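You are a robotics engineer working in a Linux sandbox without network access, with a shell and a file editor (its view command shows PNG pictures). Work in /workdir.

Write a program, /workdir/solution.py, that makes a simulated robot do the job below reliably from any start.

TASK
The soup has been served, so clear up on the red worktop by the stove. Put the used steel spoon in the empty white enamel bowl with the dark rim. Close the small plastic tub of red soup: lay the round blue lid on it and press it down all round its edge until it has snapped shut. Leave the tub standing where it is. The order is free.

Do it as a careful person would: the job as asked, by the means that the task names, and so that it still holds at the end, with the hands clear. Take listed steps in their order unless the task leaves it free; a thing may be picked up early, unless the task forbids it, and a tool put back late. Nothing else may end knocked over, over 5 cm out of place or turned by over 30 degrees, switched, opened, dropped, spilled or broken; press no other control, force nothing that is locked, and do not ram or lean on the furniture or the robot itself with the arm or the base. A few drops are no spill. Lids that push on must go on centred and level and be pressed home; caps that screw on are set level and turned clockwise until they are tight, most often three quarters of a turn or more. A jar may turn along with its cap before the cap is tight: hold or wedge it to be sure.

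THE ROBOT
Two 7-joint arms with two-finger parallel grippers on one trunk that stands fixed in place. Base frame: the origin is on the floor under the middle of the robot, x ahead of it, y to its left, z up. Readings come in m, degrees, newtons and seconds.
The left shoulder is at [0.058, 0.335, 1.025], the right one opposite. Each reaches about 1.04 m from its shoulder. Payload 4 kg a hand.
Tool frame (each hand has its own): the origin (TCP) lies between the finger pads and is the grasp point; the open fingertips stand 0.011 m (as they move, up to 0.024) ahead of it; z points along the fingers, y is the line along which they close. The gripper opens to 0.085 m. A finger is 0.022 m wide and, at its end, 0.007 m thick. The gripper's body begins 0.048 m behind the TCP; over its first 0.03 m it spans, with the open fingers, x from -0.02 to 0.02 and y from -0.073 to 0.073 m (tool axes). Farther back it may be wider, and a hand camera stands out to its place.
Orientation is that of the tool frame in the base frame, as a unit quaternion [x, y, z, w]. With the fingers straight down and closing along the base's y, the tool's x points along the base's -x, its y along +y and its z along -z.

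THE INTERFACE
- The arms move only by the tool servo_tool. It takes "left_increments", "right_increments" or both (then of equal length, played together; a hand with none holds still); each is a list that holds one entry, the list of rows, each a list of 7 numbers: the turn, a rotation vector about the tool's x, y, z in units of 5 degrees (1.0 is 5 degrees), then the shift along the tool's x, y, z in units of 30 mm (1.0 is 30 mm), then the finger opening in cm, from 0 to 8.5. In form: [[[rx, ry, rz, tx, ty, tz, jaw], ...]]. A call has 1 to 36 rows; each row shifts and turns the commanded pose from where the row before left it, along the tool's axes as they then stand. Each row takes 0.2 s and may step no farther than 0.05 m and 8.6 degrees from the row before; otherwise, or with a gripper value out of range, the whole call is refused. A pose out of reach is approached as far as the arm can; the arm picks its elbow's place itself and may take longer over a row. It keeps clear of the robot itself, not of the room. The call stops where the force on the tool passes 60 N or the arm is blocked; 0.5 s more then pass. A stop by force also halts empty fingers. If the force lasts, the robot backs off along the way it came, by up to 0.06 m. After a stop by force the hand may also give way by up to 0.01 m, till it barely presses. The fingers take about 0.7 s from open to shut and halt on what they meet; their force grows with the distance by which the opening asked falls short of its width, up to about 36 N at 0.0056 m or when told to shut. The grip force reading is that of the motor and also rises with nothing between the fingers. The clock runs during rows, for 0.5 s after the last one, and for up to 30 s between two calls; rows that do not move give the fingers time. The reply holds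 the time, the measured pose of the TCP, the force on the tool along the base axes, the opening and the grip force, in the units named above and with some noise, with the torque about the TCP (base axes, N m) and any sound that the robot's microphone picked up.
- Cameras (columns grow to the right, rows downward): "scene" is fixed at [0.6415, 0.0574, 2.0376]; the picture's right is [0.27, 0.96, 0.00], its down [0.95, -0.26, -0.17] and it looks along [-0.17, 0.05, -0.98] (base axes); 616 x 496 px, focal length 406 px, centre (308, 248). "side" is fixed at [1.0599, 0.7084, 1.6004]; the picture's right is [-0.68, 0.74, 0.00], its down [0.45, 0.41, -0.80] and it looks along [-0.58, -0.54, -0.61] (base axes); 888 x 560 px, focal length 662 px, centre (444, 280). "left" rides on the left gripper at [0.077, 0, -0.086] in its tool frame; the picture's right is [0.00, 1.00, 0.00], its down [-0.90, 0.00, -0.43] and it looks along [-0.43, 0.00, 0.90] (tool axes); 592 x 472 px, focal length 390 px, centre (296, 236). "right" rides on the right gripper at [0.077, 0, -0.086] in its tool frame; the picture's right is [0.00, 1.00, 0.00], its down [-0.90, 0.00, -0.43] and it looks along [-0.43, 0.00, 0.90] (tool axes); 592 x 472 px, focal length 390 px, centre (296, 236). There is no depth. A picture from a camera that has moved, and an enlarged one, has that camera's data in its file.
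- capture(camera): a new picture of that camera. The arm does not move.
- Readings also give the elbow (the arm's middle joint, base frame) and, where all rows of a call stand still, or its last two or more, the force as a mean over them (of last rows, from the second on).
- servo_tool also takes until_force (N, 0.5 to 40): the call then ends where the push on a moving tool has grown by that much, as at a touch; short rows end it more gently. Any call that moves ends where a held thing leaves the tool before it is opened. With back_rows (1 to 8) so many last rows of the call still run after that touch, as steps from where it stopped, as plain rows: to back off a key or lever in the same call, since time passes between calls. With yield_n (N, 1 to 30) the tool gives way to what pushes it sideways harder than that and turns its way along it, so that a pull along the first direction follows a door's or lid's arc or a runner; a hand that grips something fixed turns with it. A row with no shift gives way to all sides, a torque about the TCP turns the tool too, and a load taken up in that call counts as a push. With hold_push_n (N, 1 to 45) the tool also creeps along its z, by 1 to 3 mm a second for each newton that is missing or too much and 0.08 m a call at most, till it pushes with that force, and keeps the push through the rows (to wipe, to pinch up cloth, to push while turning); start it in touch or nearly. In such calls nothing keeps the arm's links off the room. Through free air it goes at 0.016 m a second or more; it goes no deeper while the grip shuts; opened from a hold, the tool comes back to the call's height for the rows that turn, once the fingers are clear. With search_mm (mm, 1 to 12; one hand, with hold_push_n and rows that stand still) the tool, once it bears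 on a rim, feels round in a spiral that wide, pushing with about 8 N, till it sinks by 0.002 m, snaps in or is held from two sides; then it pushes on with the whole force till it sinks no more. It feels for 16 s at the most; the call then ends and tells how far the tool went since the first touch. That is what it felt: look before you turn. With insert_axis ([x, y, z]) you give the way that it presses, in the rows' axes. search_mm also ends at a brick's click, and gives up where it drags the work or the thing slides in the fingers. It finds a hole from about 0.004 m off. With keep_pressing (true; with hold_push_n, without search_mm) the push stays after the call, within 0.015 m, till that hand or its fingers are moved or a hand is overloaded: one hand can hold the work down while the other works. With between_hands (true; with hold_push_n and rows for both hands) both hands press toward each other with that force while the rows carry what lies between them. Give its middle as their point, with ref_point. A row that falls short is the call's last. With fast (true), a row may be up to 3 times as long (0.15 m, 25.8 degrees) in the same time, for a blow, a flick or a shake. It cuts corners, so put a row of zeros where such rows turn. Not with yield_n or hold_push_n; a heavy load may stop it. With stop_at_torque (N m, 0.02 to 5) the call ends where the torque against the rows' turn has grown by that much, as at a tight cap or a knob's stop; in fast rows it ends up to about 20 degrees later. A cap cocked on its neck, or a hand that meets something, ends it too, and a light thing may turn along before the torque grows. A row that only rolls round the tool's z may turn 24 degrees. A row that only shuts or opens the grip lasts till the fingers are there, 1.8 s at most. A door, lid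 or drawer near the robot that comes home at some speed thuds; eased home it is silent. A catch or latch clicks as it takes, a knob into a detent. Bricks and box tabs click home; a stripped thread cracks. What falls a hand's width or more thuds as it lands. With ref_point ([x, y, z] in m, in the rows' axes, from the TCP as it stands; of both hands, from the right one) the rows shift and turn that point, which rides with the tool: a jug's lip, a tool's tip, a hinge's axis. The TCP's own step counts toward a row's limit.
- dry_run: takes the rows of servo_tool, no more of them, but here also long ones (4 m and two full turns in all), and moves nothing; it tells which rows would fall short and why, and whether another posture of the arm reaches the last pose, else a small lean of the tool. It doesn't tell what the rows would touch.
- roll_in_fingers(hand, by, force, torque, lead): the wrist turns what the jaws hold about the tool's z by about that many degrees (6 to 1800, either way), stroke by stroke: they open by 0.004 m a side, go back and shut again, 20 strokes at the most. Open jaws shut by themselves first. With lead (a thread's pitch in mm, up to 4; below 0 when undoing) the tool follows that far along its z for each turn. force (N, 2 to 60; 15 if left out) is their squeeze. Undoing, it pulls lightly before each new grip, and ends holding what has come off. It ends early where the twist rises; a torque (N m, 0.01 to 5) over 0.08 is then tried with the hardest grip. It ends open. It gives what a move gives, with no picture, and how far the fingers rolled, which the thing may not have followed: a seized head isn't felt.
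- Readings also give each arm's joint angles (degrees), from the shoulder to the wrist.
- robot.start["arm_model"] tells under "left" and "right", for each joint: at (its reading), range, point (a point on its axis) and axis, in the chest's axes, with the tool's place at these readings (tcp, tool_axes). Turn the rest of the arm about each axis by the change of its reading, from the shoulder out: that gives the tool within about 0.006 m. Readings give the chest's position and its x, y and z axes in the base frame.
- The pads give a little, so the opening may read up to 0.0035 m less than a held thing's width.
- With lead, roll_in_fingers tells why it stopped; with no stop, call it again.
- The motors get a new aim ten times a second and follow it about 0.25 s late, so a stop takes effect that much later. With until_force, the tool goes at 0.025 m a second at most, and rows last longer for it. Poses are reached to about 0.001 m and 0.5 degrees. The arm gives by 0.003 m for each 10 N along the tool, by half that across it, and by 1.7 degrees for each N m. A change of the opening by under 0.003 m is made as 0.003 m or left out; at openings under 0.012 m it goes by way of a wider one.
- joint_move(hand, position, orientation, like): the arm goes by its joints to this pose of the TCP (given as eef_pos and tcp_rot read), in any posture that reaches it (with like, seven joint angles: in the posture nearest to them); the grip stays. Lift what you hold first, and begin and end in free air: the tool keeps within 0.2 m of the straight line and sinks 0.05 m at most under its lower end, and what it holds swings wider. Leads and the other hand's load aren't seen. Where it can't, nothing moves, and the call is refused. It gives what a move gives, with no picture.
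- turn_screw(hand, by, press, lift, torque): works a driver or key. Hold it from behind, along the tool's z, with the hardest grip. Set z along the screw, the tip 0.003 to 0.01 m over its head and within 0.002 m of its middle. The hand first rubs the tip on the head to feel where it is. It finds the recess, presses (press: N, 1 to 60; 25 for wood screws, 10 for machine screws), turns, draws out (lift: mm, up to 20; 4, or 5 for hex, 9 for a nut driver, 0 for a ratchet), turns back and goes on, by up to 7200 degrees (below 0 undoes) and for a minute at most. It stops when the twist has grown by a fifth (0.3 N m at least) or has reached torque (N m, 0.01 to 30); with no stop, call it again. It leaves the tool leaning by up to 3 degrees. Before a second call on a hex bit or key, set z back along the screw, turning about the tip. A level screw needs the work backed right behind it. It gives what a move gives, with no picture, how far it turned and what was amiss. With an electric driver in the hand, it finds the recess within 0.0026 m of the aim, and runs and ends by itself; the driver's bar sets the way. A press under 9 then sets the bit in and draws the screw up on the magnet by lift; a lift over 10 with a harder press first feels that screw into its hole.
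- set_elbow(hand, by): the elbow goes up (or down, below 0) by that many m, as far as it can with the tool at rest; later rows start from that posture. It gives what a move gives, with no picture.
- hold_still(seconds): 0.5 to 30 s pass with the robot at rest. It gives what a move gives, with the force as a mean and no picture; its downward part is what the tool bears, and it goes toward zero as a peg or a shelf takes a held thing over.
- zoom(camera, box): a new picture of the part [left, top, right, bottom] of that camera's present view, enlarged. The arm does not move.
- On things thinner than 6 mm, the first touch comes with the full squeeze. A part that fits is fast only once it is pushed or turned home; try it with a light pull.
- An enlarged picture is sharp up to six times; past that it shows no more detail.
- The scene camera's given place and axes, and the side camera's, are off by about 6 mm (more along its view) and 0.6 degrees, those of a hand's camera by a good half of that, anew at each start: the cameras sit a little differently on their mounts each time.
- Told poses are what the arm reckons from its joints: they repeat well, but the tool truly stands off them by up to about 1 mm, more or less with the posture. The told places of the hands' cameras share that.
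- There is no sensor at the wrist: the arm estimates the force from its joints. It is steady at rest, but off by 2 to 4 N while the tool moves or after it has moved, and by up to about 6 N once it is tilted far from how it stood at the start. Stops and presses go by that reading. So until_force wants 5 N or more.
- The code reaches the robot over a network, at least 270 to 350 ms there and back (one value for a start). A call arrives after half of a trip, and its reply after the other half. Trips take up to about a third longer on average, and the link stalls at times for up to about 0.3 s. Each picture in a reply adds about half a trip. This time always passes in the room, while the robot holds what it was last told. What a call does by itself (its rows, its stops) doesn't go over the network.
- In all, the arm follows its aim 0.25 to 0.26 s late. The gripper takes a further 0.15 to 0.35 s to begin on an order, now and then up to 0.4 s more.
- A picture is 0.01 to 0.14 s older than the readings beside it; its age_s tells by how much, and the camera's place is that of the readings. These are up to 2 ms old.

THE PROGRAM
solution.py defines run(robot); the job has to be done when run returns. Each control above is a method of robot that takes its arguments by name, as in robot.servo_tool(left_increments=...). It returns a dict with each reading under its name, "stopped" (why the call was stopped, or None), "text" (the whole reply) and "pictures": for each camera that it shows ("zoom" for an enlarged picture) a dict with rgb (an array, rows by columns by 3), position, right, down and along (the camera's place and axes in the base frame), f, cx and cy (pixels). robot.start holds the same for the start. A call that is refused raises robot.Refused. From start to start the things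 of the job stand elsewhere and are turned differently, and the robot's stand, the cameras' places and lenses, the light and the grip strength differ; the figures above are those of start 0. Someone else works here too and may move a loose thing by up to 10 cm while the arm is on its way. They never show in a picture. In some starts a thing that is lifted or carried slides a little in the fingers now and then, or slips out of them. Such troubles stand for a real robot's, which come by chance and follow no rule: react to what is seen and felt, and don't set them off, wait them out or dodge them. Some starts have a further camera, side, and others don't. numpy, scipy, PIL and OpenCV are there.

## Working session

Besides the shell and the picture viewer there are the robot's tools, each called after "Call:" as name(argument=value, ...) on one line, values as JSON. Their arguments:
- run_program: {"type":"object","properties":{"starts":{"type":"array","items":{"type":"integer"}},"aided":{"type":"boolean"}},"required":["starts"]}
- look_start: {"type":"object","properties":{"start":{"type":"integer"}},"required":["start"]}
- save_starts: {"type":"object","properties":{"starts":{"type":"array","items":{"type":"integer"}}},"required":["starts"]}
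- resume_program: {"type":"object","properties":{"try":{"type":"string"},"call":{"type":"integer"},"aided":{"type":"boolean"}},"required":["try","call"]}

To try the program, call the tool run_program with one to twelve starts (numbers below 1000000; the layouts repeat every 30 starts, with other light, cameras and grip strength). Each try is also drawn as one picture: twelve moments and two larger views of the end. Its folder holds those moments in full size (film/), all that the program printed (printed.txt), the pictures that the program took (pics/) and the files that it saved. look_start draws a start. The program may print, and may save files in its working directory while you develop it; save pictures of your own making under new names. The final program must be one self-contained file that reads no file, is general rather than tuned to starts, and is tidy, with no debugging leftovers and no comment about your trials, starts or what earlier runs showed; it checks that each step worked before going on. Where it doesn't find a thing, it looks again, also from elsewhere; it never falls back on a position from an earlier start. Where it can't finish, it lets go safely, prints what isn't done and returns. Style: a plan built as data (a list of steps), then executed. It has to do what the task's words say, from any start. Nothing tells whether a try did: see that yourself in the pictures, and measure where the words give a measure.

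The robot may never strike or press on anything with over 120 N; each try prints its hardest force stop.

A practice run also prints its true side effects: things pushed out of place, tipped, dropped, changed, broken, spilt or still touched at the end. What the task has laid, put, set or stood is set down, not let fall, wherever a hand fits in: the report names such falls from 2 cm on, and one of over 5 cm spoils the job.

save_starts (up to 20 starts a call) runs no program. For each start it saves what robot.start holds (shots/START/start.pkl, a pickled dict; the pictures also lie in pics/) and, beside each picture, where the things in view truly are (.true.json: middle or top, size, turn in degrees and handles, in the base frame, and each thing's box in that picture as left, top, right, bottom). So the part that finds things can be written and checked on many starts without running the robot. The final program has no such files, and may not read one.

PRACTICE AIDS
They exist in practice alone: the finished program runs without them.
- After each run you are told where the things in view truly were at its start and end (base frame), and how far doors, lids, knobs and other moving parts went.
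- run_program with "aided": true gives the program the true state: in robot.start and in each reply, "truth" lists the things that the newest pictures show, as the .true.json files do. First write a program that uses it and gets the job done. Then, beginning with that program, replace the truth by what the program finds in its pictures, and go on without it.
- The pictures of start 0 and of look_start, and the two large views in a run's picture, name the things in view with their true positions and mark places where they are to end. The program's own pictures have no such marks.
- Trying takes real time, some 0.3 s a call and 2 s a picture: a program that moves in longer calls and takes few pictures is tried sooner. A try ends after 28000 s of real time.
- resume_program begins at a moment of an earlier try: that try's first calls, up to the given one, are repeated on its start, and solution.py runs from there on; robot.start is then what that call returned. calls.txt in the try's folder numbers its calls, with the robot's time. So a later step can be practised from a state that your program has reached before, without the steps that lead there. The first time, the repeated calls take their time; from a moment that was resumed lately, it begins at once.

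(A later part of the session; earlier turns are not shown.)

View /workdir/tmp/last.png

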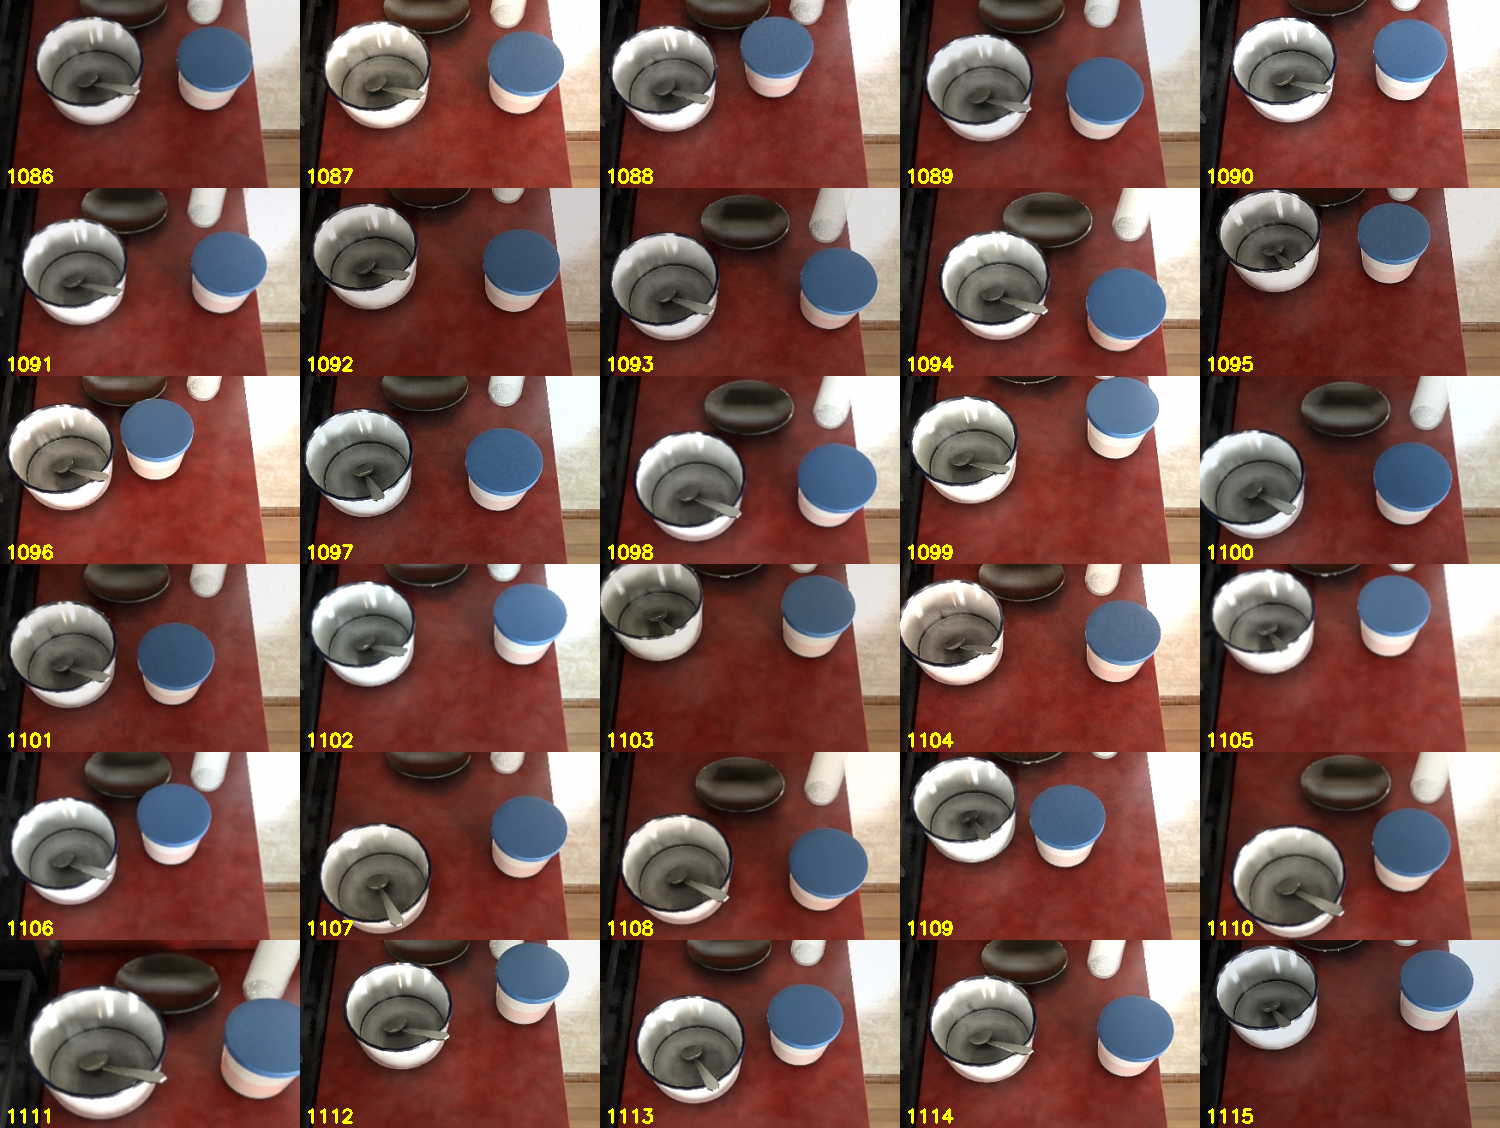

